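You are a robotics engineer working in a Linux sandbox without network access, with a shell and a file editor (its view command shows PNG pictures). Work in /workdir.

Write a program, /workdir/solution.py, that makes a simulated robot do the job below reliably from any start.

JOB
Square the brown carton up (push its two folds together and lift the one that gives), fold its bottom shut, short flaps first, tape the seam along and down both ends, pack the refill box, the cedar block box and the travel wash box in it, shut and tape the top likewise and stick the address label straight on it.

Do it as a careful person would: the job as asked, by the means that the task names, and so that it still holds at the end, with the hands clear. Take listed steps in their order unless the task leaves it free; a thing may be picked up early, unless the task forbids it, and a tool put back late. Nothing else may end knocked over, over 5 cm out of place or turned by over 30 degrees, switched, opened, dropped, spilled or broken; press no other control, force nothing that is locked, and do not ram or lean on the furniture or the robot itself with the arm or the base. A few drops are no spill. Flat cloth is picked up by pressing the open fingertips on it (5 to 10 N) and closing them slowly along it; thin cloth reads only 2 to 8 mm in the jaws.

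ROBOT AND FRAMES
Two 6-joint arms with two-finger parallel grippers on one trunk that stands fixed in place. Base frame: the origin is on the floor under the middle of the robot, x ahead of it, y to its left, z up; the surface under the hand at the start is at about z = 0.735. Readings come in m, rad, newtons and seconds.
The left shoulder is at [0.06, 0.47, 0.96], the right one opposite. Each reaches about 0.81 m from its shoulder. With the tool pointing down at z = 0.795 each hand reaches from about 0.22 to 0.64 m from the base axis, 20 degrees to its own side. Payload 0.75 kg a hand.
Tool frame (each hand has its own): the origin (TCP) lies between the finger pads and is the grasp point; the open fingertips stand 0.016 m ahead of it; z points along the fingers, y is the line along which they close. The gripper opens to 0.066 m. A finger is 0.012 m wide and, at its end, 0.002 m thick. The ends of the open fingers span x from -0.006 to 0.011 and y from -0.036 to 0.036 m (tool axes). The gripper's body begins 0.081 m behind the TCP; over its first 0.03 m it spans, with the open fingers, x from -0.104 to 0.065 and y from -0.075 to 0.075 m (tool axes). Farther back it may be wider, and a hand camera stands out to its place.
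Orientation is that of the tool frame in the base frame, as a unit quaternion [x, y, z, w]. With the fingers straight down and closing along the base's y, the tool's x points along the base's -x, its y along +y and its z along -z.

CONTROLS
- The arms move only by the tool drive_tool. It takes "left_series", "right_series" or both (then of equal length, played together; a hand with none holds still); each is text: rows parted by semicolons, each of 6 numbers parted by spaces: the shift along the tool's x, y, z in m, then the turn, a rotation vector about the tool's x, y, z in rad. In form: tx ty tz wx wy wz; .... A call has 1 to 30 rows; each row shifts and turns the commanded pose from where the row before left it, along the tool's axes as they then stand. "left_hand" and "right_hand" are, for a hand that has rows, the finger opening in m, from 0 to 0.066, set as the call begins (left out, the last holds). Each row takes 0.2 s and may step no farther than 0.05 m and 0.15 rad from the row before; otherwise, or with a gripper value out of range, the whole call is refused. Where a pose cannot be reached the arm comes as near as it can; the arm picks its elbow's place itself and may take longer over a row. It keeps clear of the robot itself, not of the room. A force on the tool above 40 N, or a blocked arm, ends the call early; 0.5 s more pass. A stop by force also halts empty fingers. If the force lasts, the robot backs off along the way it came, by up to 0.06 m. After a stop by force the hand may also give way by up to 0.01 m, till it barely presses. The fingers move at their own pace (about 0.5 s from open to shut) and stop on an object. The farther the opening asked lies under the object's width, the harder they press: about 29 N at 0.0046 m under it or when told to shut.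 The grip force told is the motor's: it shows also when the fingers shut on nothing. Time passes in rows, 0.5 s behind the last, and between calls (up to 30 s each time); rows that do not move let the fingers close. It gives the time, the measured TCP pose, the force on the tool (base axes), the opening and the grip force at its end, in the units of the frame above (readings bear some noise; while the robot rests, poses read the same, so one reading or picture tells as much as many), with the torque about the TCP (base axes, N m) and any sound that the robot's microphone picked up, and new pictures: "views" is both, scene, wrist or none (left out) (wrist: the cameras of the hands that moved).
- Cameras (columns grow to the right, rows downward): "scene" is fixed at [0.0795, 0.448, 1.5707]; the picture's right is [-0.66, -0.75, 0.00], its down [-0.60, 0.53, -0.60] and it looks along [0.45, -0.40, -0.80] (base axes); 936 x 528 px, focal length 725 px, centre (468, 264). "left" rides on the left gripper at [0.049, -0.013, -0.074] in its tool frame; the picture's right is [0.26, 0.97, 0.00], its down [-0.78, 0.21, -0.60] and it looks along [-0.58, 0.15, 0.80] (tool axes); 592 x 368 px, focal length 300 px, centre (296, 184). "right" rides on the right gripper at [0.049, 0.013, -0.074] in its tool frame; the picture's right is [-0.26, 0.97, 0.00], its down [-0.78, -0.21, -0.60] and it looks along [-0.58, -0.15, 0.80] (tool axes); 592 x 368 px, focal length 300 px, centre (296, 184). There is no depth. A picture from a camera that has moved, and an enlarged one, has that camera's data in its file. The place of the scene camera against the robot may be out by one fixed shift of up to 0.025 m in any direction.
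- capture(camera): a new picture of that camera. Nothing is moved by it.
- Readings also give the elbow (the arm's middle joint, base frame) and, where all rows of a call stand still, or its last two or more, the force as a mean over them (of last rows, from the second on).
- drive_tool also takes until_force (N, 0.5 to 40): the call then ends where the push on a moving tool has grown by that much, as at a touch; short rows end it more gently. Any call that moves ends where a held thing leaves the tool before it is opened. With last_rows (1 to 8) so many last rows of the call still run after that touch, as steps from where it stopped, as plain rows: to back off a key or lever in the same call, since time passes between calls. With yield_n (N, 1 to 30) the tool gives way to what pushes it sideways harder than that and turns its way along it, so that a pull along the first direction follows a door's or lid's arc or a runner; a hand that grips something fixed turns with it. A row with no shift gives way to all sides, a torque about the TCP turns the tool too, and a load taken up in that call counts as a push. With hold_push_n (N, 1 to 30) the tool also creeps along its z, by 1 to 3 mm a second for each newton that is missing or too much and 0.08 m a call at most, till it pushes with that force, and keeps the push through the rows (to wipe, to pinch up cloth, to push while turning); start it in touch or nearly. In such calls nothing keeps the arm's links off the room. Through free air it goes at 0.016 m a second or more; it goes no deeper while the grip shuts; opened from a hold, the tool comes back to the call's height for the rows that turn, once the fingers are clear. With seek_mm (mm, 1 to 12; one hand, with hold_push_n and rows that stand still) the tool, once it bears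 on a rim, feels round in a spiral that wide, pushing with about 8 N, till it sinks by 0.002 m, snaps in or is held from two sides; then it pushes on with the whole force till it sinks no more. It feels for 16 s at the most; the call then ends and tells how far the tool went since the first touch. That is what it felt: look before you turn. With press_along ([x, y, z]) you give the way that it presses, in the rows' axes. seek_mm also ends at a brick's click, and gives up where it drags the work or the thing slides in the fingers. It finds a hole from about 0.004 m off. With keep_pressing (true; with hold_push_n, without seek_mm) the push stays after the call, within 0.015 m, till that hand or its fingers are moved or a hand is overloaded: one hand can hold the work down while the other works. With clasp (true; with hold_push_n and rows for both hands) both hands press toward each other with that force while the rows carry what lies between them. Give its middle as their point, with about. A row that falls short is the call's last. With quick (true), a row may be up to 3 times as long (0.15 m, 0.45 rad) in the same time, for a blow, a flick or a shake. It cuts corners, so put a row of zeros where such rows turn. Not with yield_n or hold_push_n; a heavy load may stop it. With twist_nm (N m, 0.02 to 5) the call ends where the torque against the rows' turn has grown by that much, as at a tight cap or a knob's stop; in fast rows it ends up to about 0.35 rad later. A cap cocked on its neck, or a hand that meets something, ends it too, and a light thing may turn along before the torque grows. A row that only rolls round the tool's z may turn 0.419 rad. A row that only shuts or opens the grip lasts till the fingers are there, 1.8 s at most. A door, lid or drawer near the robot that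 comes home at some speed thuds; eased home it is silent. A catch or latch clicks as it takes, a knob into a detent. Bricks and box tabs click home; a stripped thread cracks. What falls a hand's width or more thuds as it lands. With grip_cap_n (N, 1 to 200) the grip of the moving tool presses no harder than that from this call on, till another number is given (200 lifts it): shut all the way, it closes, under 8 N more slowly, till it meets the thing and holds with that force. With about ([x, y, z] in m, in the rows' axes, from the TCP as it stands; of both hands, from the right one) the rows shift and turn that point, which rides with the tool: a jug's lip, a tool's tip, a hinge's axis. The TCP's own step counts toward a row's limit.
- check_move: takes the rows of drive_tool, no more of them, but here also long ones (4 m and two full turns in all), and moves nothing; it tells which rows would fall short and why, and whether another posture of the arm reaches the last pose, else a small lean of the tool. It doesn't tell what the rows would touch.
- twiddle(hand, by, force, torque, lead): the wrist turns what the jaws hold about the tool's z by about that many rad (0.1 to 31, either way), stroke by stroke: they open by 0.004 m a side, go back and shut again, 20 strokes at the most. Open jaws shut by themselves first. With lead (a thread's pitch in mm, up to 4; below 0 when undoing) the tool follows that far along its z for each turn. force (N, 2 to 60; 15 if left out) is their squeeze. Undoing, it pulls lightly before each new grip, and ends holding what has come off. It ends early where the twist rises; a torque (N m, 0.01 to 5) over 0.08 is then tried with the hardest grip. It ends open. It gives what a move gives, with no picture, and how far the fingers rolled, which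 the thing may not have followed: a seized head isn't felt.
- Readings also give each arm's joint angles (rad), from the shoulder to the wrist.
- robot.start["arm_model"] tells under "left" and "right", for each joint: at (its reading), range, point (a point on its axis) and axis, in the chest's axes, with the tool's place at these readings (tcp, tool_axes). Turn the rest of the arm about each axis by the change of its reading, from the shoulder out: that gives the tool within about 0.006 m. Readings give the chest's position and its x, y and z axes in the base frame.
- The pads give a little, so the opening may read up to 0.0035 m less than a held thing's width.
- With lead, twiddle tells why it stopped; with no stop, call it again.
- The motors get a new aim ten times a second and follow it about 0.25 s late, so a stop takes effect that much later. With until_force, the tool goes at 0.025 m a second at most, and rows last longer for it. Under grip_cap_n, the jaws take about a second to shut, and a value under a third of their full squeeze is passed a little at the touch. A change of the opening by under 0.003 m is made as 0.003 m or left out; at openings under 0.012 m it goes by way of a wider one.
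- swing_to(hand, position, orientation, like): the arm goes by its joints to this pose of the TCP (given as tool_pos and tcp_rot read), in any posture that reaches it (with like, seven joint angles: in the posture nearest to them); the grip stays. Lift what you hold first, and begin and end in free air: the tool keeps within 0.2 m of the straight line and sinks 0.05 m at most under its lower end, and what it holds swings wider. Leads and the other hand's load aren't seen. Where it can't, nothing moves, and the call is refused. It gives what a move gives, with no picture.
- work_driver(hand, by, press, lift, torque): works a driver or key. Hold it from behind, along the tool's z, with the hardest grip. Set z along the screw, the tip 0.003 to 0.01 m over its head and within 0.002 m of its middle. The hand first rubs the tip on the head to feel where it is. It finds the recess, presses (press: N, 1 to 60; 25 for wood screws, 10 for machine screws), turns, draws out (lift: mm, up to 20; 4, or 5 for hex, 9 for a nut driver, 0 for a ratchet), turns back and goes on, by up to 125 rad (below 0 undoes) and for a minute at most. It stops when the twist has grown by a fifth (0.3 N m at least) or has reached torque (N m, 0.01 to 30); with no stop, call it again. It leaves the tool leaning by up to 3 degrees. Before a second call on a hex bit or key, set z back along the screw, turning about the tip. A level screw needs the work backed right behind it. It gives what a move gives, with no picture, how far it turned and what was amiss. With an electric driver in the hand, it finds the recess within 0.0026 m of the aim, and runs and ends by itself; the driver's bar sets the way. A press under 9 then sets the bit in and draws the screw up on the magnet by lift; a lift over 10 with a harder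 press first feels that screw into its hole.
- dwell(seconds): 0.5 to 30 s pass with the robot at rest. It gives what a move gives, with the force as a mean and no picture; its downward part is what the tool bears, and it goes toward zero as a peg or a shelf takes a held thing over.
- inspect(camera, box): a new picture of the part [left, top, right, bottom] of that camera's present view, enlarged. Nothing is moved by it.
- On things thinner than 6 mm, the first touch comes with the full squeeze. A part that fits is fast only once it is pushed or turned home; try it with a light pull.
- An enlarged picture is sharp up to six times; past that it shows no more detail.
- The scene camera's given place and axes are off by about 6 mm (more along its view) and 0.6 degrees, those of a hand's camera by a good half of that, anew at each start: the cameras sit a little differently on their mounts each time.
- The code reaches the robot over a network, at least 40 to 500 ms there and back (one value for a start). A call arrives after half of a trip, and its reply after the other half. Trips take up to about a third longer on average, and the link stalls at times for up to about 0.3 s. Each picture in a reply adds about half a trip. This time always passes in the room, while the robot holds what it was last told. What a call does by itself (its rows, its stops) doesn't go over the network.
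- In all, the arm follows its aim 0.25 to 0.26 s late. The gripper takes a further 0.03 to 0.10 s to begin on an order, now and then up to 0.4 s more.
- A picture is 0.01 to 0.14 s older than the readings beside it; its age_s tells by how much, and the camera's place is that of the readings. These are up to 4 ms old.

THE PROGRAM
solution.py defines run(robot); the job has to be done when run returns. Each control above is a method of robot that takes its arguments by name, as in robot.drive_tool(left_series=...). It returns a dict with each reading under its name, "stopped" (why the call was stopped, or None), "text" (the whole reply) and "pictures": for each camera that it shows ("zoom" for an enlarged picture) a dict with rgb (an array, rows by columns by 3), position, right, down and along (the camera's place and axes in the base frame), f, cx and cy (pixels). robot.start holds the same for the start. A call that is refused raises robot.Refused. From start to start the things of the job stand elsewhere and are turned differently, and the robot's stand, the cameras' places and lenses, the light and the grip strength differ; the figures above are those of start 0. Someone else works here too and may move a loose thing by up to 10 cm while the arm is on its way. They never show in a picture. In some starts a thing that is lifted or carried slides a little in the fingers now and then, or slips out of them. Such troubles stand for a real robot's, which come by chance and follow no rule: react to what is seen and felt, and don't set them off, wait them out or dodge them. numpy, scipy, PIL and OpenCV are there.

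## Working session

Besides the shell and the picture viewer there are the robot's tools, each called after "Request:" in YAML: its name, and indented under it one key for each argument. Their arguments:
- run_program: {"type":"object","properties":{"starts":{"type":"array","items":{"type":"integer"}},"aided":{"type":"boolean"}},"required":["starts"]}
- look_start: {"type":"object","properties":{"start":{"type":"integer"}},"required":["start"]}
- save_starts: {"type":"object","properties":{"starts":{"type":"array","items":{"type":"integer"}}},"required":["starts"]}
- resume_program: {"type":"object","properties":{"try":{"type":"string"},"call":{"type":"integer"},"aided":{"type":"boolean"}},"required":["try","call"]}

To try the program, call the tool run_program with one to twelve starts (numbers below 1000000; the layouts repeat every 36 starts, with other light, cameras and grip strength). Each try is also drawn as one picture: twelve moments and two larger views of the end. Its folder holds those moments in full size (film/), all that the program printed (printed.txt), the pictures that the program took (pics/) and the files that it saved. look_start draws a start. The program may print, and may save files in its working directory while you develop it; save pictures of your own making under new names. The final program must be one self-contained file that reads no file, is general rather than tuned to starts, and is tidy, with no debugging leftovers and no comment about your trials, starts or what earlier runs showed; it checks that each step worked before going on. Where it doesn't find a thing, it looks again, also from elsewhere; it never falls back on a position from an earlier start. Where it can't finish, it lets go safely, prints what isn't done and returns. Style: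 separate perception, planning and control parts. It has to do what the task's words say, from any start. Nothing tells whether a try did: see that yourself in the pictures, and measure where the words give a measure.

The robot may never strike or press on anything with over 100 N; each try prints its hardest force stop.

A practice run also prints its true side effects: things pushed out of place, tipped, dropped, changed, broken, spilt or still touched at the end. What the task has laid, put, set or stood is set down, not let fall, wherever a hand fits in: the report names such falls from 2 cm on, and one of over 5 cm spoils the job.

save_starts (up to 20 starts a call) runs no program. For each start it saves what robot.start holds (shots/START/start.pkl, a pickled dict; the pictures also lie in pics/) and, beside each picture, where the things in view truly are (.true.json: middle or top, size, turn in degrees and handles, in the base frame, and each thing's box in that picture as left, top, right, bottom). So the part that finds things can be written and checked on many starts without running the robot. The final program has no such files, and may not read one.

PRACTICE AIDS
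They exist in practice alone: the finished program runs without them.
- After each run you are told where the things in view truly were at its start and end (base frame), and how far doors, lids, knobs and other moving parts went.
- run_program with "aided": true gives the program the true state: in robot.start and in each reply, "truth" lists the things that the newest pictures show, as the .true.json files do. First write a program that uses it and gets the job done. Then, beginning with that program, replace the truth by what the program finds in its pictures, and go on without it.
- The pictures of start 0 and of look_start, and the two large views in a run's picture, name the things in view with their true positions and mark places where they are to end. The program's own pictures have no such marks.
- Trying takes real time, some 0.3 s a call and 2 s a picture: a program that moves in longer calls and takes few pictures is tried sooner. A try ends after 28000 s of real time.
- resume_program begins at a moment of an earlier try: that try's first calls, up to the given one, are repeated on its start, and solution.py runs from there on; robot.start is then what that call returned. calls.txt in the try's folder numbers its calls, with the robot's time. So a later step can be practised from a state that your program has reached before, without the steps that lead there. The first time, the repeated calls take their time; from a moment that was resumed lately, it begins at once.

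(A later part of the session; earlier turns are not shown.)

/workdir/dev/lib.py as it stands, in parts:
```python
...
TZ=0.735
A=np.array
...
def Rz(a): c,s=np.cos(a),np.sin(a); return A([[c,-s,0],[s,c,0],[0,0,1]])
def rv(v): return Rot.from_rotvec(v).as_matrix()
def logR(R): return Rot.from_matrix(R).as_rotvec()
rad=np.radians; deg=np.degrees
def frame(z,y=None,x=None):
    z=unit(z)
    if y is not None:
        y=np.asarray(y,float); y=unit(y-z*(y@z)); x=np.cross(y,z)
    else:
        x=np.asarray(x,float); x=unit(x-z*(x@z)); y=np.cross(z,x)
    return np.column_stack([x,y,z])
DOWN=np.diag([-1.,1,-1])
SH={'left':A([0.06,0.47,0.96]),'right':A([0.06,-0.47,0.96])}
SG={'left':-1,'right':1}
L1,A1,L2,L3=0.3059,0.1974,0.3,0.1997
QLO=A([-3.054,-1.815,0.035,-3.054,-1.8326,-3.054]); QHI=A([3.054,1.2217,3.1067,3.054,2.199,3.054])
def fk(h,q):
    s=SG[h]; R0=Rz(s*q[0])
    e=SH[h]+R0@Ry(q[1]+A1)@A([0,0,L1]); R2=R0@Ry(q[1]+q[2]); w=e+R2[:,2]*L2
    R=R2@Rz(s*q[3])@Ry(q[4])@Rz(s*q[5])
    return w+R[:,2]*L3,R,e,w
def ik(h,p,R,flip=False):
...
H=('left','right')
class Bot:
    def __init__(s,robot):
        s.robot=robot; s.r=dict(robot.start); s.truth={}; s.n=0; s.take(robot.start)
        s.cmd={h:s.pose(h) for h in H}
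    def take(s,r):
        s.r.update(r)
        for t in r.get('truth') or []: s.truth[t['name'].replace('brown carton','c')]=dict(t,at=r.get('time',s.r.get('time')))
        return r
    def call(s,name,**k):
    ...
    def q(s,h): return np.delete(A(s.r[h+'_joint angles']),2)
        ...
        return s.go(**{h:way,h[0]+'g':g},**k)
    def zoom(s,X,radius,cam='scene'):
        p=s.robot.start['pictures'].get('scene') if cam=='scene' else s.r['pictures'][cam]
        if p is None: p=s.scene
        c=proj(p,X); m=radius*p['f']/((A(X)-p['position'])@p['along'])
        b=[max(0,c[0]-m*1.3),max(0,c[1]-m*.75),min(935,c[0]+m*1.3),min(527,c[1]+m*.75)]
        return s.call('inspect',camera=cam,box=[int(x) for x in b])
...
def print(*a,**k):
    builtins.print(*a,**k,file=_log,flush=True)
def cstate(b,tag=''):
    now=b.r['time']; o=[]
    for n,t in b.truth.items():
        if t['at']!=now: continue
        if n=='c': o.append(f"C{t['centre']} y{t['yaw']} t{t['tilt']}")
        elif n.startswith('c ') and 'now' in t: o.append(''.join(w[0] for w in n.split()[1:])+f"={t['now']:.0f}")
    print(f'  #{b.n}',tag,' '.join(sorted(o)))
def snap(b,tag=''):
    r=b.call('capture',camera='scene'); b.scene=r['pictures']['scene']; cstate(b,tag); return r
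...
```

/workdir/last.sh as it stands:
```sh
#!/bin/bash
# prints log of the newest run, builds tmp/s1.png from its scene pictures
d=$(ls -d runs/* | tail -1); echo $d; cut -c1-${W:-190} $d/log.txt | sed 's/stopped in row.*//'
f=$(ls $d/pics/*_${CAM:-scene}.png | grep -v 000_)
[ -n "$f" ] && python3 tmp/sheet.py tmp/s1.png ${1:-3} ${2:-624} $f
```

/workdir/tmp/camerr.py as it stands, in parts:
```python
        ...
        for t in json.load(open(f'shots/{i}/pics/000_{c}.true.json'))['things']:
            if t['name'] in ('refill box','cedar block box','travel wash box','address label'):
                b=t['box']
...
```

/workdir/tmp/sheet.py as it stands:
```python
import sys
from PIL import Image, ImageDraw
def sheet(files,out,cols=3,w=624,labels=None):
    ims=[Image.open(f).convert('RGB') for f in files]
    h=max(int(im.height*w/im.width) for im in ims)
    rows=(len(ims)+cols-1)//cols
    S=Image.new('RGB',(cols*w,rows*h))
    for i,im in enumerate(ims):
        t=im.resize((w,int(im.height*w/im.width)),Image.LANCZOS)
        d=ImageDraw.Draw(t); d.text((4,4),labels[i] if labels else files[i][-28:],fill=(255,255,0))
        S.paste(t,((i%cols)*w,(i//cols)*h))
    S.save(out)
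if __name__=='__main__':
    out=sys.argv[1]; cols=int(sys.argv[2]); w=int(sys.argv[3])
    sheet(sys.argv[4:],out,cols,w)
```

```bash
cd /workdir && sed -i "s/if t\['name'\] in ('refill box'/if 'box' in t and t['name'] in ('refill box'/" tmp/camerr.py && cat >> dev/lib.py <<'E'
if _log is None: print=builtins.print
E
python3 tmp/camerr.py | head -24
cat > tmp/idan.py <<'E'
import sys; sys.path.insert(0,'dev')
from lib import *
import glob
def jac(h,q):
    p,R,_,_=fk(h,q); J=np.zeros((6,6))
    for j in range(6):
        d=q.copy(); d[j]+=1e-5; p2,R2,_,_=fk(h,d); J[:,j]=np.r_[p2-p,logR(R2@R.T)]/1e-5
    return J
for f in sorted(glob.glob('runs/008*/id.pkl')):
    D=pickle.load(open(f,'rb'))
    for h in H:
        qc=A([ik(h,*d['cmd'][h]) for d in D]); qm=A([ik(h,A(d['r'][h+'_tool_pos']),Rot.from_quat(d['r'][h+'_tcp_rot']).as_matrix()) for d in D])
        qr=A([np.delete(d['r'][h+'_joint angles'],2) for d in D])
        tau=A([jac(h,q).T@np.r_[d['r'][h+'_mean force'],d['r'][h+'_ft_torque']] for q,d in zip(qm,D)])
        e=(qr-qc)*1000; sg=np.sign(np.diff(qc,axis=0,prepend=qc[:1])); m=np.arange(len(D))%4!=0
        reach=A([np.hypot(*(fk(h,q)[3]-SH[h])[:2]) for q in qc]); fore=np.sin(qc[:,1]+qc[:,2])
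        print(f,h,'ik-read',np.round((qm-qr).mean(0)*1000,1),np.round((qm-qr).std(0)*1000,1))
        for j in range(6):
            g=(reach-0.45 if j==1 else fore-0.9 if j==2 else reach-0.45)
            M=np.c_[np.ones(len(D)),sg[:,j],g,g*sg[:,j]][m]
            c=np.linalg.lstsq(M,e[m,j],rcond=None)[0]
            c2=np.linalg.lstsq(M,tau[m,j],rcond=None)[0]
            print(j,'e',np.round(c,1),'res %.1f'%(e[m,j]-M@c).std(),' tau',np.round(c2,2),'res %.2f'%(tau[m,j]-M@c2).std(),'K %.0f'%(c2[1]/c[1]*1000))
E
python3 tmp/idan.py
```

```text
 0 |left n2 r[2.1 1.4 1.3] t[0. 2. 3.] |                                        
 1 |left n2 r[ 0.6 -0.1  1.8] t[ 0. -7.  3.] |scene n3 r[ 0.7 -0.2 -0.1] t[4. 2. 2.]
 2 |                                         |scene n3 r[-0.4  0.2  0.1] t[-3. -5. -1.]
 3 |left n2 r[ 1.  -1.5 -1.6] t[-1.  2.  2.] |scene n4 r[ 0.2 -0.1 -0.3] t[  7. -12.  -5.]
 4 |                                         |scene n3 r[-0.1  0.4  0.2] t[-3.  3.  2.]
 5 |left n2 r[-0.7  1.2  1.2] t[ 1. -3.  6.] |scene n4 r[-0.6 -0.   0.4] t[  2.   6. -14.]
 6 |                                         |scene n2 r[-0.1  0.2  0.8] t[-3.  2.  4.]
 7 |left n2 r[ 1.4 -0.2 -0.7] t[ 4.  1. -2.] |scene n4 r[ 0.6 -0.  -0.6] t[ 4.  8. -4.]
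 8 |left n3 r[ 0.9  0.3 -0.9] t[6. 1. 4.] |scene n4 r[ 0.6  0.2 -0.4] t[  2. -24.  -8.]
 9 |left n2 r[-0.4 -0.3 -4.7] t[-1.  2. -4.] |scene n4 r[-0.3  0.1 -0.3] t[-1. -3. -1.]
10 |left n2 r[ 1.  -0.1 -1.7] t[ 3. -4. -5.] |scene n4 r[ 0.7  0.  -0.2] t[-4.  4. -9.]
11 |left n3 r[-5.4 -0.6  1.9] t[-2. -3.  3.] |scene n4 r[ 0.6 -0.3  0.5] t[-15.  -9.  -8.]
12 |                                         |scene n3 r[ 0.9 -0.3 -0.3] t[ 9. -8. -6.]
13 |                                         |scene n3 r[-0.2  0.  -0.1] t[-5. -0.  4.]
14 |                                         |                                        
15 |left n2 r[2.9 0.9 1.9] t[ 1. -2.  2.] |scene n4 r[ 0.3 -0.   0.1] t[9. 1. 1.]
16 |                                         |scene n3 r[0.3 0.2 0.3] t[  4. -10.  -7.]
17 |                                         |scene n3 r[ 0.5 -0.1  0.2] t[ 5.  3. -6.]
18 |left n2 r[ 2.5 -0.6 -0.3] t[1. 3. 7.] |scene n3 r[-0.   0.5 -0.1] t[ -7.   8. -10.]
19 |                                         |scene n3 r[-0.1  0.3 -0.5] t[-2. -2. -4.]
20 |                                         |                                        
21 |                                         |scene n2 r[-0.2  0.2 -0.1] t[-4. -6. -9.]
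22 |left n3 r[0.9 1.4 1.3] t[6. 2. 0.] |scene n3 r[-0.   0.1 -0.1] t[-7.  8. -3.]
23 |left n2 r[ 2.8  1.9 -6.1] t[-1. -4. -0.] |scene n3 r[ 0.3 -0.1  0.1] t[-2.  7. -3.]
runs/008_start26/id.pkl left ik-read [ 0.1 -1.3  1.8 -0.6 -0.9  1.6] [0.7 0.7 1.  1.6 1.2 1.7]
0 e [  2.2  -2.2 -10.3  26.3] res 3.8  tau [ 0.05 -0.1   0.17  0.06] res 0.18 K 46
1 e [  9.6 -11.4  46.6 -24.7] res 4.0  tau [ 0.31 -0.34  0.82 -0.02] res 0.53 K 30
2 e [  4.1  -9.8 -16.1   7.9] res 6.6  tau [ 0.12 -1.1  -2.07 -1.06] res 0.41 K 112
3 e [-8.1 -2.9 17.7 -1.8] res 6.6  tau [-0.01 -0.04 -0.18  0.06] res 0.10 K 13
4 e [ 2.9 -0.3 15.7 14.4] res 6.1  tau [0.04 0.02 0.17 0.16] res 0.65 K -73
5 e [  4.8  -3.5 -19.8  11.1] res 6.8  tau [ 0.02 -0.06  0.14 -0.11] res 0.03 K 16
runs/008_start26/id.pkl right ik-read [ 0.  -1.6  2.   0.2 -0.9  1. ] [1.  0.8 1.  1.6 1.2 1.7]
0 e [-6.2 -2.7 -0.2 -0.1] res 4.3  tau [-0.01 -0.12 -0.09 -0.17] res 0.14 K 44
1 e [  4.9 -12.2  39.7 -25.1] res 3.6  tau [ 0.5  -0.31  3.    0.4 ] res 0.56 K 25
2 e [  3.1  -7.8  33.6 -14.7] res 5.2  tau [ 0.1  -1.18 -1.18 -3.09] res 0.36 K 151
3 e [ 11.9  -3.8 -17.2 -10.4] res 9.2  tau [-0.   -0.06 -0.02 -0.28] res 0.13 K 17
4 e [ -1.1  -3.3   9.3 -13.3] res 4.5  tau [0.57 0.35 4.61 1.27] res 0.63 K -106
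5 e [-6.6 -4.7 38.8 -5.5] res 9.0  tau [-0.   -0.05 -0.04 -0.02] res 0.03 K 12
runs/008_start3/id.pkl left ik-read [-0.2 -1.4  2.1 -0.3 -1.   1.1] [0.9 1.  1.  1.7 1.2 2.1]
0 e [-1.9 -3.   3.4 14.1] res 3.6  tau [ 0.07 -0.07  0.27  0.22] res 0.15 K 24
1 e [  6.3 -12.5  39.2 -42.2] res 4.2  tau [ 0.22 -0.36  0.25 -0.41] res 0.51 K 28
2 e [ 2.8 -9.2 22.3  9.8] res 7.5  tau [ 0.15 -1.06 -2.48 -1.57] res 0.35 K 116
3 e [ 8.3 -1.   9.2  6.1] res 5.7  tau [-0.02  0.   -0.34  0.35] res 0.11 K -0
4 e [  1.8  -3.3  49.5 -11.9] res 5.5  tau [ 0.04 -0.01  0.09 -0.  ] res 0.63 K 2
5 e [ -4.   -3.8 -14.4  -1.2] res 6.5  tau [ 0.01 -0.05  0.02 -0.07] res 0.03 K 14
runs/008_start3/id.pkl right ik-read [ 0.  -1.4  1.8 -0.2 -1.   1.1] [1.  0.8 1.1 1.7 1.3 1.8]
0 e [-1.2 -3.6 14.3 -6.1] res 3.6  tau [ 0.09 -0.16  0.29 -0.15] res 0.15 K 43
1 e [  5.4 -11.7  42.3 -25.2] res 4.1  tau [ 0.45 -0.27  2.77  0.53] res 0.47 K 23
2 e [ 4.9 -6.9 -8.7 17.1] res 4.7  tau [ 0.01 -0.96  0.24 -3.36] res 0.36 K 138
3 e [  3.4  -2.2 -27.7  -4.3] res 9.7  tau [ 0.01 -0.04  0.01 -0.2 ] res 0.12 K 18
4 e [ 1.8 -0.2 35.7  2.3] res 4.3  tau [0.54 0.32 4.4  1.11] res 0.55 K -1405
5 e [ -0.4  -4.8  47.  -22.6] res 10.4  tau [ 0.   -0.04 -0.02 -0.  ] res 0.03 K 8
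```

```bash
cd /workdir && cat > tmp/idan2.py <<'E'
exec(open('tmp/idan.py').read().split('for f in')[0])
D=pickle.load(open('runs/008_start26/id.pkl','rb')); h='right'
np.set_printoptions(precision=2,suppress=True,linewidth=200)
qp=None
for d in D[:24]:
    qc=ik(h,*d['cmd'][h]); p=A(d['r'][h+'_tool_pos']); R=Rot.from_quat(d['r'][h+'_tcp_rot']).as_matrix(); qm=ik(h,p,R)
    if qp is not None: print(''.join('+' if x>0 else '-' for x in qc-qp),np.round((qm-qc)*1000).astype(int),np.round((p-d['cmd'][h][0])*1000).astype(int),np.round(logR(R@d['cmd'][h][1].T)*1000).astype(int),A(d['r'][h+'_mean force']),A(d['r'][h+'_ft_torque']),qc[1:5])
    qp=qc
E
python3 tmp/idan2.py
```

```text
--+--- [ 5 10  1 10 -7 12] [-1  4 -5] [13 11 -3] [3.52 3.57 0.01] [ 0.01  0.08 -0.11] [ 0.03  1.93 -0.79  0.71]
-----+ [ -1  15   9  26  -4 -12] [ -2   1 -13] [-1 32  2] [-0.61 -0.12 -2.35] [-0.06  0.02 -0.02] [-0.02  1.88 -0.84  0.66]
+-+--+ [-6 14 -5  8 -3  2] [ 3  0 -5] [ 3 11 -7] [4.53 3.23 0.99] [-0.05  0.08 -0.01] [-0.07  1.93 -0.89  0.61]
+-++++ [-17  -9  -1   9 -10 -19] [ 3 -1  3] [12 -4  0] [2.73 2.52 0.38] [-0.07 -0.07  0.08] [-0.37  2.35 -0.59  0.81]
++++++ [ -8 -15  -3   1  -5  -9] [2 0 5] [17 -9  2] [ 1.04 -0.05  1.95] [-0.06 -0.02  0.03] [-0.32  2.4  -0.54  0.86]
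+++-++ [ -5 -15  -6   4  -6  -1] [2 3 5] [25 -6 -3] [1.04 0.45 1.94] [0.04 0.04 0.06] [-0.27  2.45 -0.59  0.91]
++++-- [ -2  -8 -11  -2   0  14] [2 4 5] [ 22 -10 -14] [0.65 0.76 1.41] [ 0.    0.   -0.08] [-0.22  2.5  -0.54  0.86]
-+-++- [ -9 -17  21  11  -6  -9] [-3 -3 -1] [10  3 -2] [-3.76 -1.77 -2.03] [ 0.01 -0.08 -0.06] [-0.13  1.84  0.04  1.38]
+--+-+ [-18   1  23  14  -2 -24] [-1 -5 -8] [-4 21  4] [ 0.01 -0.56 -2.57] [-0.1  -0.01  0.05] [-0.18  1.79  0.09  1.33]
--+++- [ -8  -4  10  15 -11 -11] [ 0  0 -1] [15  1  0] [3.13 3.05 1.59] [-0.02 -0.05 -0.06] [-0.23  1.84  0.14  1.38]
----+- [-15   5  17  17  -7 -16] [ 0 -1 -7] [ 5 19  1] [-0.07 -0.02 -2.77] [ 0.1   0.01 -0.05] [-0.28  1.79  0.09  1.43]
--++-- [-16   2  -5  33  12 -34] [1 0 2] [13  6  2] [2.81 2.67 0.72] [-0.03  0.06  0.02] [-0.43  2.43  0.43  0.61]
--+++- [-13  -3  -3  32   8 -34] [1 1 3] [17 -2  4] [2.79 2.8  0.85] [ 0.   -0.02 -0.1 ] [-0.48  2.48  0.48  0.66]
--+-++ [ -4   1  -2  28  -1 -33] [0 3 2] [14 -5 12] [2.94 1.36 0.36] [ 0.   -0.02  0.02] [-0.53  2.53  0.43  0.71]
---++- [  1   2  21  31  -6 -19] [-5  2 -6] [14 17  3] [-0.27  1.2  -2.64] [-0.04 -0.07 -0.07] [-0.58  2.48  0.48  0.76]
++--++ [-11 -12  16   8  -9 -12] [ 0 -4  0] [ 6  1 -2] [-1.98 -3.53 -0.99] [ 0.05 -0.01  0.07] [-0.05  2.   -0.08  0.95]
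++++-+ [ -7 -14  -5   1  -2  -6] [3 0 6] [ 16 -13  -2] [1.16 0.23 2.15] [-0.11  0.02  0.07] [ 0.    2.05 -0.03  0.9 ]
--+--- [-2  3 -2 10 -3 -5] [ 0  1 -1] [ 6  5 -1] [ 2.67  3.99 -0.23] [-0.02  0.05 -0.08] [-0.05  2.1  -0.08  0.85]
+++++- [-10 -12   1   3 -13  -4] [4 1 4] [ 20 -12  -7] [0.53 0.55 1.63] [ 0.06 -0.03 -0.02] [ 0.    2.15 -0.03  0.9 ]
---+-- [-3  2 19 14 -1 -8] [-5 -3 -7] [-4 21 -1] [-0.23  0.27 -2.19] [-0.05  0.05 -0.01] [-0.11  2.12  0.2   0.86]
+---++ [-11   4  14  19  -3 -20] [-2 -3 -6] [ 0 17  0] [-0.08 -0.36 -3.29] [ 0.08 -0.04  0.  ] [-0.16  2.07  0.15  0.91]
+-+++- [-8 -2  6 13 -8 -7] [ 1 -1  0] [11  2 -8] [2.75 2.73 0.29] [ 0.05 -0.03 -0.06] [-0.21  2.12  0.2   0.96]
--+++- [ 3  0  1  5 -3  1] [-1  1  0] [ 5  2 -1] [2.38 2.94 0.48] [-0.01 -0.1  -0.07] [-0.26  2.17  0.25  1.01]
```

```bash
cd /workdir && cat > tmp/idan3.py <<'E'
exec(open('tmp/idan.py').read().split('for f in')[0])
from scipy.optimize import least_squares
np.set_printoptions(precision=1,suppress=True,linewidth=200)
import lib
lib.A1=0.1974-0.0016
def ik2(h,p,R): return ik(h,p,R)
for f in sorted(glob.glob('runs/008*/id.pkl')):
    D=pickle.load(open(f,'rb')); st=pickle.load(open('shots/%s/start.pkl'%f.split('start')[1].split('/')[0],'rb'))
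    for h in H:
        p0=A(st[h+'_tool_pos']); R0=Rot.from_quat(st[h+'_tcp_rot']).as_matrix()
        qm=A([ik(h,A(d['r'][h+'_tool_pos']),Rot.from_quat(d['r'][h+'_tcp_rot']).as_matrix()) for d in D])
        m=np.arange(len(D))%4!=0
        def res(x,show=False):
            dR=rv(x[3:]); qc=A([ik(h,p0+x[:3]+dR@(d['cmd'][h][0]-p0),dR@d['cmd'][h][1]) for d in D])
            e=(qm-qc)*1000; sg=np.sign(np.diff(qc,axis=0,prepend=qc[:1])); out=[]
            reach=A([np.hypot(*(fk(h,q)[3]-SH[h])[:2]) for q in qc]); fore=np.sin(qc[:,1]+qc[:,2])
            for j in range(6):
                M=np.c_[sg[:,j],np.ones(len(D)),reach-.45,(reach-.45)*sg[:,j]][m] if j==1 else np.c_[sg[:,j],np.ones(len(D))][m] if j in(2,4) else sg[m,j][:,None]
                c=np.linalg.lstsq(M,e[m,j],rcond=None)[0]; r=e[m,j]-M@c; out+=list(r)
                if show: print('  ',j,c,'res %.1f'%r.std())
            return A(out)
        x=least_squares(res,np.zeros(6),x_scale=0.01).x
        print(f,h,x*1000,logR(DOWN@R0.T)*1000); res(x,True)
E
python3 tmp/idan3.py
```

```text
runs/008_start26/id.pkl left [  1.   -0.9   3.1  -2.1 -14.   -0.4] [ -4. -20.   0.]
   0 [-5.3] res 3.9
   1 [-11.6  12.8  51.6 -21.2] res 3.9
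   2 [-8.5  8.1] res 5.7
   3 [-3.9] res 4.4
   4 [-2.5  3.8] res 5.9
   5 [-6.] res 5.9
runs/008_start26/id.pkl right [ 1.2  1.6  8.1 20.8 -9.  -0.1] [ 22. -10.  -6.]
   0 [-4.3] res 3.6
   1 [-13.2  17.4  52.  -35.7] res 3.5
   2 [-9.2  7.6] res 4.6
   3 [-2.8] res 4.1
   4 [-2.4  3.7] res 3.8
   5 [-4.7] res 5.2
runs/008_start3/id.pkl left [  1.5  -1.3   6.7 -18.3 -12.3   0.8] [-18. -14.   2.]
   0 [-4.9] res 3.7
   1 [-13.3  12.   42.1 -44.5] res 3.8
   2 [-8.3 12.4] res 6.6
   3 [-2.5] res 3.3
   4 [-2.3  2.1] res 5.4
   5 [-4.6] res 5.1
runs/008_start3/id.pkl right [  0.4   0.2   7.3  18.2 -15.4   1.1] [ 18. -14.  -6.]
   0 [-4.] res 3.6
   1 [-12.7  19.   61.6 -28.1] res 3.5
   2 [-5.7  5.2] res 4.1
   3 [-2.2] res 4.4
   4 [-1.1  6.6] res 4.4
   5 [-3.6] res 5.6
```

```bash
cd /workdir && python3 - <<'E'
s=open('dev/lib.py').read()
a=s.index('class Bot:'); b=s.index('    def zoom(')
new='''FRIC=A([4.5,12.5,8,2.8,2.2,4.5])*1e-3
def sag(h,q):
    reach=L1*np.sin(q[1]+A1)+L2*np.sin(q[1]+q[2])
    return A([0,15+52*(reach-0.45),8,0,4,0])*1e-3
def ikn(h,p,R,near):
    best=None
    for fl in (False,True):
        q=ik(h,p,R,fl)
        if q is None: raise ValueError(f'unreachable {h} {p}')
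        if best is None or np.abs(q-near)[3:].sum()<np.abs(best-near)[3:].sum(): best=q
    return best
def jac(h,q):
    p,R,_,_=fk(h,q); J=np.zeros((6,6))
    for j in range(6):
        d=q.copy(); d[j]+=1e-5; p2,R2,_,_=fk(h,d); J[:,j]=np.r_[p2-p,logR(R2@R.T)]/1e-5
    return J
class Bot:
    def __init__(s,robot,state=None):
        s.robot=robot; s.r=dict(robot.start); s.truth={}; s.n=0; s.take(robot.start)
        s.scene=(robot.start.get('pictures') or {}).get('scene')
        s.aim={}; s.cmd={}; s.dir={}; s.bias={}; s.qa={}; s.hist={}
        if state:
            f,n=state; st=pickle.load(open(f'/workdir/runs/{f}/hist.pkl','rb')); s.hist={k:v for k,v in st.items() if k<=n}
            s.n=n; s.aim,s.cmd,s.dir,s.bias,s.qa,s.truth,r,s.scene=st[n]; s.r=dict(r,**s.r)
            return
        for h in H:
            p,_=s.pose(h); q=s.qm(h,s.q(h)); s.cmd[h]=(fk(h,q-sag(h,q)*0.8)[0],DOWN); s.aim[h]=s.pose(h); s.qa[h]=q
            s.dir[h]=np.zeros(6); s.bias[h]=np.zeros(6)
    def save(s):
        import copy
        sc=s.scene and {k:v for k,v in s.scene.items() if k!='rgb'}
        s.hist[s.n]=copy.deepcopy((s.aim,s.cmd,s.dir,s.bias,s.qa,s.truth,{k:v for k,v in s.r.items() if k not in('pictures','text','truth','arm_model')},sc))
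        pickle.dump(s.hist,open('hist.pkl','wb'))
    def take(s,r):
        s.r.update(r)
        for t in r.get('truth') or []: s.truth[t['name'].replace('brown carton','c')]=dict(t,at=s.n)
        return r
    def call(s,name,**k):
        s.n+=1
        r=s.take(getattr(s.robot,name)(**k)); s.save()
        for l in r['text'].split('\\n'):
            if 'sound' in l or 'heard' in l or 'reach' in l: print('   !!',s.n,l)
        return r
    def pose(s,h): return A(s.r[h+'_tool_pos']),Rot.from_quat(s.r[h+'_tcp_rot']).as_matrix()
    def q(s,h): return np.delete(A(s.r[h+'_joint angles']),2)
    def qm(s,h,near=None): return ikn(h,*s.pose(h),s.q(h))
    def force(s,h): return A(s.r[h+'_wrist_force'])
    def rep(s,h,tag=''):
        p,R=s.pose(h); cp,cR=s.aim[h]
        print(f"#{s.n} {tag} {h[0]} p{np.round(p,3)} e{np.round((p-cp)*1000).astype(int)} er{np.round(deg(logR(R@cR.T)),1)} F{np.round(s.force(h)).astype(int)} T{A(s.r[h+'_ft_torque'])} w{s.r[h+'_grip_width']} g{s.r[h+'_grasp_force']:.0f} {'STOP' if s.r['stopped'] else ''}")
    def comp(s,h,q,d): return fk(h,q+FRIC*d-sag(h,q)+s.bias[h])[:2]
    def swing(s,h,p,R,flip=False):
        q=ik(h,A(p,float),R,flip); d=np.sign(q-s.q(h)); cp,cR=s.comp(h,q,d)
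        r=s.call('swing_to',hand=h,position=[float(x) for x in cp],orientation=Rot.from_matrix(cR).as_quat().tolist(),like=[float(x) for x in np.insert(q,2,0)])
        s.cmd[h]=(cp,cR); s.aim[h]=(A(p,float),R); s.qa[h]=q; s.dir[h]=d; s.save(); return r
    def go(s,left=None,right=None,v=0.03,w=0.12,lg=None,rg=None,views='none',hold=0,**k):
        """left/right: lists of (p,R) waypoints, equal length"""
        way={h:([x] if isinstance(x,tuple) else x) for h,x in (('left',left),('right',right)) if x is not None}
        cur={h:s.aim[h] for h in way}; seq={h:[] for h in way}
        for i in range(len(next(iter(way.values())))):
            n=1
            for h in way:
                p,R=way[h][i]; n=max(n,np.linalg.norm(p-cur[h][0])/v,np.linalg.norm(logR(cur[h][1].T@R))/w)
            n=int(np.ceil(n-1e-6))
            for h in way:
                p,R=way[h][i]; p0,R0=cur[h]; om=logR(R0.T@R)
                seq[h]+=[(p0+(p-p0)*j/n,R0@rv(om*j/n)) for j in range(1,n+1)]
                cur[h]=(A(p,float),R)
        plan={}
        for h in way:
            seq[h]+=[seq[h][-1]]*hold
            q0,d=s.qa[h],s.dir[h]; plan[h]=[]
            for p,R in seq[h]:
                q=ikn(h,p,R,q0)
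                if (q<QLO).any() or (q>QHI).any(): raise ValueError(f'limit {h} {p} {q}')
                d=np.clip(d+np.clip((q-q0)/0.002,-1,1),-1,1); q0=q
                plan[h].append(((p,R),q,d,s.comp(h,q,d)))
        N=len(next(iter(seq.values())))
        for a in range(0,N,30):
            kw=dict(k); old={}
            for h in way:
                p0,R0=s.cmd[h]; rows=[]; old[h]=[(s.aim[h],s.qa[h],s.dir[h],s.cmd[h])]+plan[h][a:a+30]
                for _,_,_,(p,R) in plan[h][a:a+30]:
                    rows.append(' '.join('%.6f'%x for x in np.r_[R0.T@(p-p0),logR(R0.T@R)])); p0,R0=p,R
                kw[h+'_series']='; '.join(rows); s.aim[h],s.qa[h],s.dir[h],s.cmd[h]=old[h][-1]
            if lg is not None: kw['left_hand']=lg
            if rg is not None: kw['right_hand']=rg
            r=s.call('drive_tool',views=views if a+30>=N else 'none',**kw)
            if r['stopped']:
                import re
                if 'as was asked' not in r['stopped']: print('STOP',r['stopped'])
                m=re.search(r'row (\\d+)',r['stopped']); i=int(m.group(1)) if m else len(old[h])-1
                for h in way:
                    (pa,Ra),(pb,Rb)=old[h][i-1][3],old[h][i][3]; pm=s.pose(h)[0]; L=np.linalg.norm(pb-pa)
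                    s.cmd[h]=(pa+(pb-pa)*((pm-pa)@(pb-pa))/L**2 if L>1e-5 else pb,Rb)
                    s.aim[h]=(pm,old[h][i][0][1]); s.qa[h]=ikn(h,*s.aim[h],s.q(h)); s.dir[h]=np.zeros(6)
                s.save()
                break
        return r
    def settle(s,h,n=2,tol=0.0015):
        for i in range(n):
            if np.linalg.norm(s.pose(h)[0]-s.aim[h][0])<tol: break
            e=s.qa[h]-s.qm(h); big=np.abs(e)>0.002; same=np.sign(e)*s.dir[h]>0.5
            s.bias[h]=s.bias[h]+np.where(big,e*np.where(same,0.9,0.6),0)
            s.dir[h]=np.where(big,np.sign(e),s.dir[h])
            s.mv(h,s.aim[h])
    def mv(s,h,way,g=None,**k):
        return s.go(**{h:way,h[0]+'g':g},**k)
    def by(s,h,d,**k):
        return s.mv(h,(s.aim[h][0]+d,s.aim[h][1]),**k)
'''
s=s[:a]+new+s[b:]
s=s.replace("L1,A1,L2,L3=0.3059,0.1974,0.3,0.1997","L1,A1,L2,L3=0.3059,0.1958,0.3,0.1997")
s=s.replace("p=s.robot.start['pictures'].get('scene') if cam=='scene' else s.r['pictures'][cam]\n        if p is None: p=s.scene","p=s.scene")
s=s.replace("now=b.r['time']; o=[]","now=b.n; o=[]")
s+='''
def tool(inw,th): return frame(inw*np.sin(rad(th))-Z*np.cos(rad(th)),x=-inw*np.cos(rad(th))-Z*np.sin(rad(th)))
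def at(tip,R): return (tip-R[:,2]*0.016,R)
'''
open('dev/lib.py','w').write(s)
E
cat > solution.py <<'E'
import sys; sys.path.insert(0,'/workdir/dev')
from lib import *
def run(robot):
    b=Bot(robot)
    c=A([0.435,0.12,TZ]); ex=-Y
    b.swing('left',[0.48,0.47,0.9],DOWN); b.rep('left')
    b.mv('left',(A([0.48,0.47,0.76]),DOWN),g=0); b.rep('left')
    b.settle('left'); b.rep('left')
    b.by('left',-0.02*Z,v=0.004); b.rep('left')
    p=b.aim['left'][0]
    for d in (0.005*Y,0.01*Y,0.02*Y,0.04*Y,0*Y,0.003*X,0.006*X):
        b.mv('left',(p+d,DOWN),hold=2); b.rep('left',str(d)); print('      ',np.round((b.qm('left')-ik('left',*b.cmd['left']))*1000),np.round(jac('left',b.q('left')).T@np.r_[b.r['left_mean force'],b.r['left_ft_torque']],2))
    b.by('left',0.15*Z,g=0.066)
    lf=c-0.11*ex; rf=c+0.26*ex
    RL=tool(ex,25); RR=tool(-ex,25)
    b.swing('right',*at(rf+0.025*ex+0.12*Z,RR))
    b.mv('left',at(lf-0.03*ex+0.12*Z,RL))
    b.go(left=at(lf-0.02*ex+0.008*Z,RL),right=at(rf+0.02*ex+0.008*Z,RR))
    for h in H: b.rep(h); b.settle(h); b.rep(h)
    b.by('left',0.017*ex,v=0.004); b.rep('left')
    b.by('right',-0.035*ex,v=0.004); b.rep('right'); b.rep('left')
    p0,R=b.aim['right']
    for a0,a1 in ((0,6),(6,15),(15,30),(30,45)):
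        way=[(p0+0.15*(np.cos(rad(a))-1)*ex+0.15*np.sin(rad(a))*Z,R) for a in np.arange(a0+3,a1+1,3)]
        b.mv('right',way); b.rep('right',str(a1)); b.rep('left'); snap(b)
E
```

```text
(no output)
```

Request:
run_program:
  starts: [26]
  aided: true

```text
start 26: the program ran to its end; ended at 40 s after 30 calls; force stops 0; side effects: parcel left is still touched; parcel right is still touched; picture: runs/009_start26/film.png
truly, at the start (base frame, m): brown carton middle [0.435, 0.12, 0.737], turned -90.0 degrees; refill box middle [0.344, 0.383, 0.755], turned -164.0 degrees; brown carton inside top [0.375, 0.12, 0.813], turned -90.0 degrees; cedar block box middle [0.652, 0.31, 0.75], turned 152.0 degrees; travel wash box middle [0.649, 0.154, 0.752], turned -96.0 degrees; address label middle [0.565, -0.275, 0.81], turned -90.0 degrees; brown carton back bottom flap middle [0.331, -0.03, 0.746], turned to 0.0 degrees (shut 90.0, open 0.0); brown carton back wall middle [0.435, -0.03, 0.746], turned to 178.0 degrees (shut 90.0, open 0.0); brown carton front bottom flap middle [0.331, 0.12, 0.737], turned to 0.0 degrees (shut 90.0, open 0.0); brown carton left bottom flap middle [0.335, 0.155, 0.743], turned to 0.0 degrees (shut 90.0, open 0.0); brown carton back top flap middle [0.539, -0.03, 0.746], turned to 0.0 degrees (shut 90.0, open 0.0); brown carton left wall middle [0.435, 0.155, 0.743], turned to 2.0 degrees (shut 90.0, open 0.0); red tape gun middle [0.383, -0.316, 0.764], turned -70.0 degrees; brown carton left top flap middle [0.535, 0.155, 0.743], turned to 0.0 degrees (shut 90.0, open 0.0); brown carton front top flap middle [0.539, 0.12, 0.737], turned to 0.0 degrees (shut 90.0, open 0.0); label feeder middle [0.591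, -0.275, 0.772], turned -90.0 degrees
truly, at the end (base frame, m): brown carton middle [0.446, 0.142, 0.769], turned -90.0 degrees; refill box middle [0.344, 0.383, 0.755], turned -164.0 degrees; brown carton inside top [0.387, 0.164, 0.842], turned -90.0 degrees; cedar block box middle [0.652, 0.31, 0.75], turned 152.0 degrees; travel wash box middle [0.649, 0.154, 0.752], turned -96.0 degrees; address label middle [0.565, -0.275, 0.81], turned -90.0 degrees; brown carton left wall middle [0.446, 0.177, 0.765], turned to 2.0 degrees (shut 90.0, open 0.0); brown carton right wall middle [0.446, -0.034, 0.826], turned to 2.0 degrees (shut 90.0, open 0.0); brown carton left bottom flap middle [0.346, 0.177, 0.765], turned to 0.0 degrees (shut 90.0, open 0.0); brown carton back wall middle [0.446, 0.001, 0.822], turned to 178.0 degrees (shut 90.0, open 0.0); brown carton right top flap middle [0.546, -0.034, 0.826], turned to -0.0 degrees (shut 90.0, open 0.0); brown carton left top flap middle [0.546, 0.178, 0.765], turned to 0.0 degrees (shut 90.0, open 0.0); brown carton right bottom flap middle [0.347, -0.034, 0.826], turned to -0.0 degrees (shut 90.0, open 0.0); brown carton front bottom flap middle [0.342, 0.142, 0.769], turned to 0.0 degrees (shut 90.0, open 0.0); brown carton front top flap middle [0.55, 0.142, 0.769], turned to 0.0 degrees (shut 90.0, open 0.0); brown carton back top flap middle [0.55, 0.001, 0.822], turned to 0.0 degrees (shut 90.0, open 0.0)
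truly, parts that move: brown carton back bottom flap turns from 90 (shut) to 0 (open) degrees: 0 at the start, 0 to 0 on the way, 0 at the end; brown carton back wall turns from 90 (shut) to 0 (open) degrees: 178 at the start, 178 to 178 on the way, 178 at the end; brown carton front bottom flap turns from 90 (shut) to 0 (open) degrees: 0 at the start, 0 to 0 on the way, 0 at the end; brown carton left bottom flap turns from 90 (shut) to 0 (open) degrees: 0 at the start, 0 to 0 on the way, 0 at the end; brown carton back top flap turns from 90 (shut) to 0 (open) degrees: 0 at the start, 0 to 0 on the way, 0 at the end; brown carton left wall turns from 90 (shut) to 0 (open) degrees: 2 at the start, 2 to 2 on the way, 2 at the end; brown carton left top flap turns from 90 (shut) to 0 (open) degrees: 0 at the start, 0 to 0 on the way, 0 at the end; brown carton front top flap turns from 90 (shut) to 0 (open) degrees: 0 at the start, 0 to 0 on the way, 0 at the end
```

```bash
cd /workdir && ./last.sh 2 700
```

```text
runs/009_start26
#1  l p[0.479 0.47  0.897] e[-1  0 -3] er[0.1 0.3 0.3] F[-5  0  0] T[-0.01  0.03  0.06] w0.066 g0 
#2  l p[0.479 0.471 0.758] e[-1  1 -2] er[ 0.   0.1 -0.1] F[1 0 0] T[0.   0.06 0.07] w0.0 g20 
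#4  l p[0.479 0.471 0.76 ] e[-1  1  0] er[0.  0.1 0.1] F[ 3  0 -3] T[-0.05 -0.06 -0.07] w0.0 g20 
#5  l p[0.48  0.471 0.751] e[ 0  1 11] er[0.1 0.  0.1] F[-16   2  24] T[-0.03  0.04 -0.04] w0.0 g20 
#6 [0.    0.005 0.   ] l p[0.48  0.471 0.75 ] e[ 0 -4 10] er[0. 0. 0.] F[-18  -1  26] T[0.03 0.04 0.12] w0.0 g19 
       [  6. -17.  10.   5.  28.   3.] [ 0.28 -7.48  2.09  0.2   3.54  0.12]
#7 [0.   0.01 0.  ] l p[0.48  0.471 0.75 ] e[ 0 -9 10] er[-0.2  0.1 -0.7] F[-17  -4  26] T[-0.03  0.03  0.1 ] w0.0 g20 
       [ 20. -16.  10.  10.  31.   1.] [ 1.4  -7.29  2.09  0.57  3.48  0.1 ]
#8 [0.   0.02 0.  ] l p[0.481 0.472 0.75 ] e[  1 -18  10] er[-0.5  0.3 -1.5] F[-15  -8  27] T[-0.12  0.44  0.06] w0.0 g20 
       [ 41. -13.  10.  16.  36.   4.] [ 3.17 -6.85  2.35  1.16  3.83  0.06]
#9 [0.   0.04 0.  ] l p[0.482 0.474 0.75 ] e[  3 -36  10] er[-0.8  0.3 -3.4] F[-18 -15  26] T[-0.17  0.07 -0.06] w0.0 g20 
       [ 80. -13.   9.  25.  35.   2.] [ 6.19 -7.08  2.78  2.03  3.95 -0.06]
#10 [0. 0. 0.] l p[0.483 0.474 0.751] e[ 3  4 11] er[ 0.3 -0.5  0.1] F[-8  2 17] T[-0.02  0.19 -0.04] w0.0 g19 
       [-15.   3.  -4.  -4.  23.  -9.] [-0.64 -5.57 -0.39 -0.24  1.52 -0.04]
#11 [0.003 0.    0.   ] l p[0.483 0.474 0.751] e[ 0  4 11] er[ 0.3 -0.5  0.1] F[-14   1  21] T[0.03 0.15 0.01] w0.0 g20 
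       [-15. -15.  17.  -4.  14.  -9.] [-0.68 -6.09  1.28 -0.22  2.68  0.01]
#12 [0.006 0.    0.   ] l p[0.483 0.474 0.75 ] e[-3  4 10] er[0.5 0.6 0.1] F[-20   2  27] T[ 0.    0.05 -0.06] w0.0 g19 
       [-14. -19.  22.  -7.  31.  -7.] [-0.55 -7.32  3.11 -0.24  4.19 -0.06]
#16  l p[0.432 0.258 0.757] e[-3  1 -1] er[0.5 0.2 0.1] F[-2  1  2] T[-0.02  0.04  0.01] w0.0657 g0 
#18  l p[0.435 0.257 0.758] e[0 0 1] er[-0.1 -0.1 -0.2] F[ 4 -2 -3] T[-0.03  0.02 -0.05] w0.0657 g0 
#18  r p[ 0.432 -0.168  0.756] e[-3 -1 -2] er[-0.6  0.5  0.3] F[-6 -5  9] T[-0.16  0.25  0.09] w0.066 g0 
#20  r p[ 0.437 -0.166  0.756] e[ 2  1 -1] er[ 0.5 -0.5 -0.5] F[ 4  2 -3] T[0.   0.08 0.  ] w0.066 g0 
#21  l p[0.437 0.241 0.758] e[2 1 1] er[ 0.  -0.  -0.1] F[-4  4  1] T[-0.05  0.    0.01] w0.0657 g0 
#22  r p[ 0.443 -0.14   0.756] e[ 8 -9 -2] er[ 0.1 -0.7 -1. ] F[-4 -9  5] T[-0.07 -0.05  0.13] w0.066 g0 
#22  l p[0.438 0.242 0.758] e[3 2 1] er[ 0.  -0.1  0.1] F[-3  5  4] T[0.04 0.03 0.04] w0.0657 g0 
#23 6 r p[ 0.442 -0.14   0.767] e[ 7 -9 -6] er[-0.3 -0.2 -1.2] F[ 2 -5 -2] T[-0.07  0.01  0.01] w0.0659 g0 
#23  l p[0.438 0.242 0.758] e[4 3 1] er[ 0.1 -0.1  0.1] F[-4  5  6] T[ 0.04  0.09 -0.06] w0.0658 g0 
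  #24  C[0.438, 0.129, 0.741] y-91.0 t2 bbf=0 btf=0 bw=178 fbf=0 ftf=0 lbf=0 ltf=0 lw=2
#25 15 r p[ 0.442 -0.138  0.793] e[  7 -12  -3] er[-0.1 -0.3 -1.2] F[ 0 -5 -4] T[-0.04 -0.04  0.11] w0.0658 g0 
#25  l p[0.439 0.243 0.758] e[4 3 1] er[ 0.1 -0.1 -0.1] F[-3  6  7] T[ 0.07  0.06 -0.14] w0.0659 g0 
  #26  C[0.438, 0.13, 0.748] y-91.0 t6 bbf=0 btf=0 bw=178 fbf=0 ftf=0 lbf=0 ltf=0 lw=2
#27 30 r p[ 0.448 -0.13   0.828] e[ 13 -19  -4] er[-0.4 -0.1 -1.3] F[  0 -10  -1] T[-0.09 -0.11  0.04] w0.0659 g0 
#27  l p[0.441 0.246 0.759] e[6 6 1] er[ 0.2 -0.1  0.4] F[-4  7  7] T[ 0.03  0.13 -0.01] w0.0657 g0 
  #28  C[0.441, 0.134, 0.76] y-91.0 t12 bbf=0 btf=0 bw=178 fbf=0 ftf=0 lbf=0 ltf=0 lw=2
#29 45 r p[ 0.458 -0.118  0.858] e[ 23 -30  -5] er[-0.7 -0.5 -2.3] F[ -3 -16   2] T[-0.01  0.13  0.42] w0.066 g0 
#29  l p[0.444 0.251 0.759] e[ 9 12  1] er[ 0.3 -0.3  1.1] F[-3  9  8] T[0.08 0.16 0.03] w0.0655 g0 
  #30  C[0.446, 0.142, 0.769] y-90.0 t17 bbf=0 btf=0 bw=178 fbf=0 ftf=0 lbf=0 ltf=0 lw=2
```

```bash
cd /workdir && python3 - <<'E'
s=open('dev/lib.py').read()
s=s.replace("def comp(s,h,q,d): return fk(h,q+FRIC*d-sag(h,q)+s.bias[h])[:2]",
"""def comp(s,h,q,d,F=None):
        F=s.load[h] if F is None else F
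        return fk(h,q+FRIC*d-sag(h,q)+s.bias[h]+(jac(h,q)[:3].T@F/KQ if F.any() else 0))[:2]""")
s=s.replace("FRIC=A(","KQ=A([78,400,160,80,110,20.])\nFRIC=A(")
s=s.replace("s.qa={}; s.hist={}","s.qa={}; s.hist={}; s.load={h:np.zeros(3) for h in H}")
s=s.replace("s.truth,r,s.scene=st[n]","s.truth,r,s.scene,s.load=st[n]").replace("'arm_model')},sc))","'arm_model')},sc,s.load))")
s=s.replace("views='none',hold=0,**k):\n        \"\"\"left","views='none',hold=0,lF=None,rF=None,**k):\n        \"\"\"left")
s=s.replace("            for p,R in seq[h]:\n                q=ikn","            F0=s.load[h]; F1={'left':lF,'right':rF}[h]; F1=F0 if F1 is None else A(F1,float); s.load[h]=F1\n            for i,(p,R) in enumerate(seq[h]):\n                q=ikn")
s=s.replace("q,d,s.comp(h,q,d)))","q,d,s.comp(h,q,d,F0+(F1-F0)*(i+1)/len(seq[h]))))")
s=s.replace("def mv(s,h,way,g=None,**k):\n        return s.go(**{h:way,h[0]+'g':g},**k)","def mv(s,h,way,g=None,F=None,**k):\n        return s.go(**{h:way,h[0]+'g':g,h[0]+'F':F},**k)")
s=s.replace("={t['now']:.0f}","={t['now']:.1f}").replace("elif n.startswith('c ') and 'now' in t:","elif n.startswith('c ') and 'now' in t and abs(t['now'])>0.3:")
open('dev/lib.py','w').write(s)
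E
cat > solution.py <<'E'
import sys; sys.path.insert(0,'/workdir/dev')
from lib import *
def run(robot):
    b=Bot(robot)
    c=A([0.435,0.12,TZ]); ex=-Y
    first=True
    for th,roll,g in ((10,0,0.066),(-5,0,0.066),(15,90,0.0),(30,90,0.0)):
        lf=c-0.11*ex; rf=c+0.26*ex
        RL=tool(ex,th)@Rz(rad(roll)); RR=tool(-ex,th)@Rz(rad(-roll))
        if first:
            b.swing('right',*at(rf+0.025*ex+0.1*Z,RR)); b.swing('left',*at(lf-0.03*ex+0.1*Z,RL)); first=False
        b.go(left=at(lf-0.02*ex+0.06*Z,RL),right=at(rf+0.02*ex+0.06*Z,RR),lg=g,rg=g)
        b.go(left=at(lf-0.02*ex+0.003*Z,RL),right=at(rf+0.02*ex+0.003*Z,RR),v=0.015)
        for h in H: b.settle(h)
        b.go(left=at(lf-0.006*ex+0.003*Z,RL),right=at(rf+0.006*ex+0.003*Z,RR),v=0.005)
        print('--',th,roll)
        for F in (8,16,24,32):
            b.go(left=b.aim['left'],right=b.aim['right'],lF=F*ex,rF=-F*ex,hold=4)
            b.rep('left',F); b.rep('right',F); snap(b)
            t=b.truth.get('c left wall',{}).get('now',0)
            if t>6: break
        if t>6: break
        b.go(left=b.aim['left'],right=b.aim['right'],lF=0*ex,rF=0*ex,hold=4)
        b.go(left=at(lf-0.02*ex+0.03*Z,RL),right=at(rf+0.02*ex+0.03*Z,RR))
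        c=A(b.truth['c']['centre']); c[2]=TZ; ex=Rz(rad(b.truth['c']['yaw']))@X
E
```

```text
(no output)
```

Request:
run_program:
  starts: [26]
  aided: true

```text
start 26: the program crashed; ended at 16 s after 14 calls; force stops 0; side effects: parcel is still touched; parcel back is still touched; picture: runs/010_start26/film.png
truly, at the start (base frame, m): brown carton middle [0.435, 0.12, 0.737], turned -90.0 degrees; refill box middle [0.344, 0.383, 0.755], turned -164.0 degrees; brown carton inside top [0.375, 0.12, 0.813], turned -90.0 degrees; cedar block box middle [0.652, 0.31, 0.75], turned 152.0 degrees; travel wash box middle [0.649, 0.154, 0.752], turned -96.0 degrees; address label middle [0.565, -0.275, 0.81], turned -90.0 degrees; brown carton back bottom flap middle [0.331, -0.03, 0.746], turned to 0.0 degrees (shut 90.0, open 0.0); brown carton back wall middle [0.435, -0.03, 0.746], turned to 178.0 degrees (shut 90.0, open 0.0); brown carton front bottom flap middle [0.331, 0.12, 0.737], turned to 0.0 degrees (shut 90.0, open 0.0); brown carton left bottom flap middle [0.335, 0.155, 0.743], turned to 0.0 degrees (shut 90.0, open 0.0); brown carton back top flap middle [0.539, -0.03, 0.746], turned to 0.0 degrees (shut 90.0, open 0.0); brown carton left wall middle [0.435, 0.155, 0.743], turned to 2.0 degrees (shut 90.0, open 0.0); red tape gun middle [0.383, -0.316, 0.764], turned -70.0 degrees; brown carton left top flap middle [0.535, 0.155, 0.743], turned to 0.0 degrees (shut 90.0, open 0.0); brown carton front top flap middle [0.539, 0.12, 0.737], turned to 0.0 degrees (shut 90.0, open 0.0); label feeder middle [0.591, -0.275, 0.772], turned -90.0 degrees
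truly, at the end (base frame, m): brown carton middle [0.435, 0.124, 0.737], turned -90.0 degrees; refill box middle [0.344, 0.383, 0.755], turned -164.0 degrees; brown carton inside top [0.376, 0.124, 0.814], turned -90.0 degrees; cedar block box middle [0.652, 0.31, 0.75], turned 152.0 degrees; travel wash box middle [0.649, 0.154, 0.752], turned -96.0 degrees; address label middle [0.565, -0.275, 0.81], turned -90.0 degrees; brown carton left wall middle [0.435, 0.159, 0.743], turned to 2.0 degrees (shut 90.0, open 0.0); brown carton right wall middle [0.435, -0.061, 0.739], turned to 2.0 degrees (shut 90.0, open 0.0); brown carton back wall middle [0.435, -0.026, 0.746], turned to 178.0 degrees (shut 90.0, open 0.0); brown carton left top flap middle [0.535, 0.159, 0.743], turned to 0.0 degrees (shut 90.0, open 0.0); brown carton right top flap middle [0.535, -0.061, 0.739], turned to -0.0 degrees (shut 90.0, open 0.0); brown carton right bottom flap middle [0.335, -0.061, 0.739], turned to -0.0 degrees (shut 90.0, open 0.0); brown carton left bottom flap middle [0.335, 0.159, 0.743], turned to 0.0 degrees (shut 90.0, open 0.0); brown carton front top flap middle [0.539, 0.124, 0.737], turned to 0.0 degrees (shut 90.0, open 0.0); brown carton back top flap middle [0.539, -0.026, 0.746], turned to 0.0 degrees (shut 90.0, open 0.0); brown carton back bottom flap middle [0.332, -0.026, 0.746], turned to 0.0 degrees (shut 90.0, open 0.0)
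truly, parts that move: brown carton back bottom flap turns from 90 (shut) to 0 (open) degrees: 0 at the start, 0 to 0 on the way, 0 at the end; brown carton back wall turns from 90 (shut) to 0 (open) degrees: 178 at the start, 178 to 178 on the way, 178 at the end; brown carton front bottom flap turns from 90 (shut) to 0 (open) degrees: 0 at the start, 0 to 0 on the way, 0 at the end; brown carton left bottom flap turns from 90 (shut) to 0 (open) degrees: 0 at the start, 0 to 0 on the way, 0 at the end; brown carton back top flap turns from 90 (shut) to 0 (open) degrees: 0 at the start, 0 to 0 on the way, 0 at the end; brown carton left wall turns from 90 (shut) to 0 (open) degrees: 2 at the start, 2 to 2 on the way, 2 at the end; brown carton left top flap turns from 90 (shut) to 0 (open) degrees: 0 at the start, 0 to 0 on the way, 0 at the end; brown carton front top flap turns from 90 (shut) to 0 (open) degrees: 0 at the start, 0 to 0 on the way, 0 at the end
Traceback (most recent call last):
  File "solution.py", line 23, in run
    b.go(left=b.aim['left'],right=b.aim['right'],lF=0*ex,rF=0*ex,hold=4)
    ~~~~^^^^^^^^^^^^^^^^^^^^^^^^^^^^^^^^^^^^^^^^^^^^^^^^^^^^^^^^^^^^^^^^
  File "/workdir/dev/lib.py", line 146, in go
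    r=s.call('drive_tool',views=views if a+30>=N else 'none',**kw)
  File "/workdir/dev/lib.py", line 95, in call
    r=s.take(getattr(s.robot,name)(**k)); s.save()
             ~~~~~~~~~~~~~~~~~~~~~^^^^^
Refused: row 1 steps farther than a row can; nothing moved
```

```bash
cd /workdir && W=110 ./last.sh 4 468
```

```text
runs/010_start26
-- 10 0
#6 8 l p[0.437 0.238 0.753] e[ 2  0 -1] er[ 0.2 -0.4  0.1] F[0 9 2] T[0.13 0.14 0.07] w0.066 g0 
#6 8 r p[ 0.436 -0.146  0.754] e[1 3 0] er[-0.  -0.1  0.2] F[ -1 -10   7] T[-0.2   0.35  0.1 ] w0.066 g0 
  #7  C[0.434, 0.124, 0.737] y-90.0 t0 bw=178.0 lw=2.0
#8 16 l p[0.438 0.238 0.753] e[ 3 -1 -1] er[ 0.3 -0.3 -0.2] F[-6 17  2] T[ 0.16 -0.07  0.14] w0.066 g0 
#8 16 r p[ 0.436 -0.146  0.754] e[2 2 0] er[-0.  -0.1  0.2] F[ -6 -20   7] T[-0.06  0.13  0.11] w0.066 g0 
  #9  C[0.435, 0.124, 0.737] y-90.0 t0 bw=178.0 lw=2.0
#10 24 l p[0.438 0.238 0.753] e[ 3 -1  0] er[ 0.4 -0.3 -0.1] F[-4 26  3] T[0.38 0.03 0.27] w0.066 g0 
#10 24 r p[ 0.436 -0.147  0.754] e[1 2 0] er[-0.2 -0.1  0.2] F[ -5 -30   6] T[-0.03  0.09 -0.14] w0.066 g0 
  #11  C[0.435, 0.124, 0.737] y-90.0 t0 bw=178.0 lw=2.0
STOP 
#12 32 l p[0.44  0.238 0.753] e[0 0 0] er[ 0.5 -0.4 -0. ] F[2 0 3] T[ 0.1   0.25 -0.01] w0.066 g0 STOP
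#12 32 r p[ 0.437 -0.146  0.754] e[0 0 0] er[-0.  -0.1  0.2] F[2 1 0] T[-0.07  0.02 -0.04] w0.066 g0 STOP
  #13  C[0.435, 0.124, 0.737] y-90.0 t0 bw=178.0 lw=2.0
```

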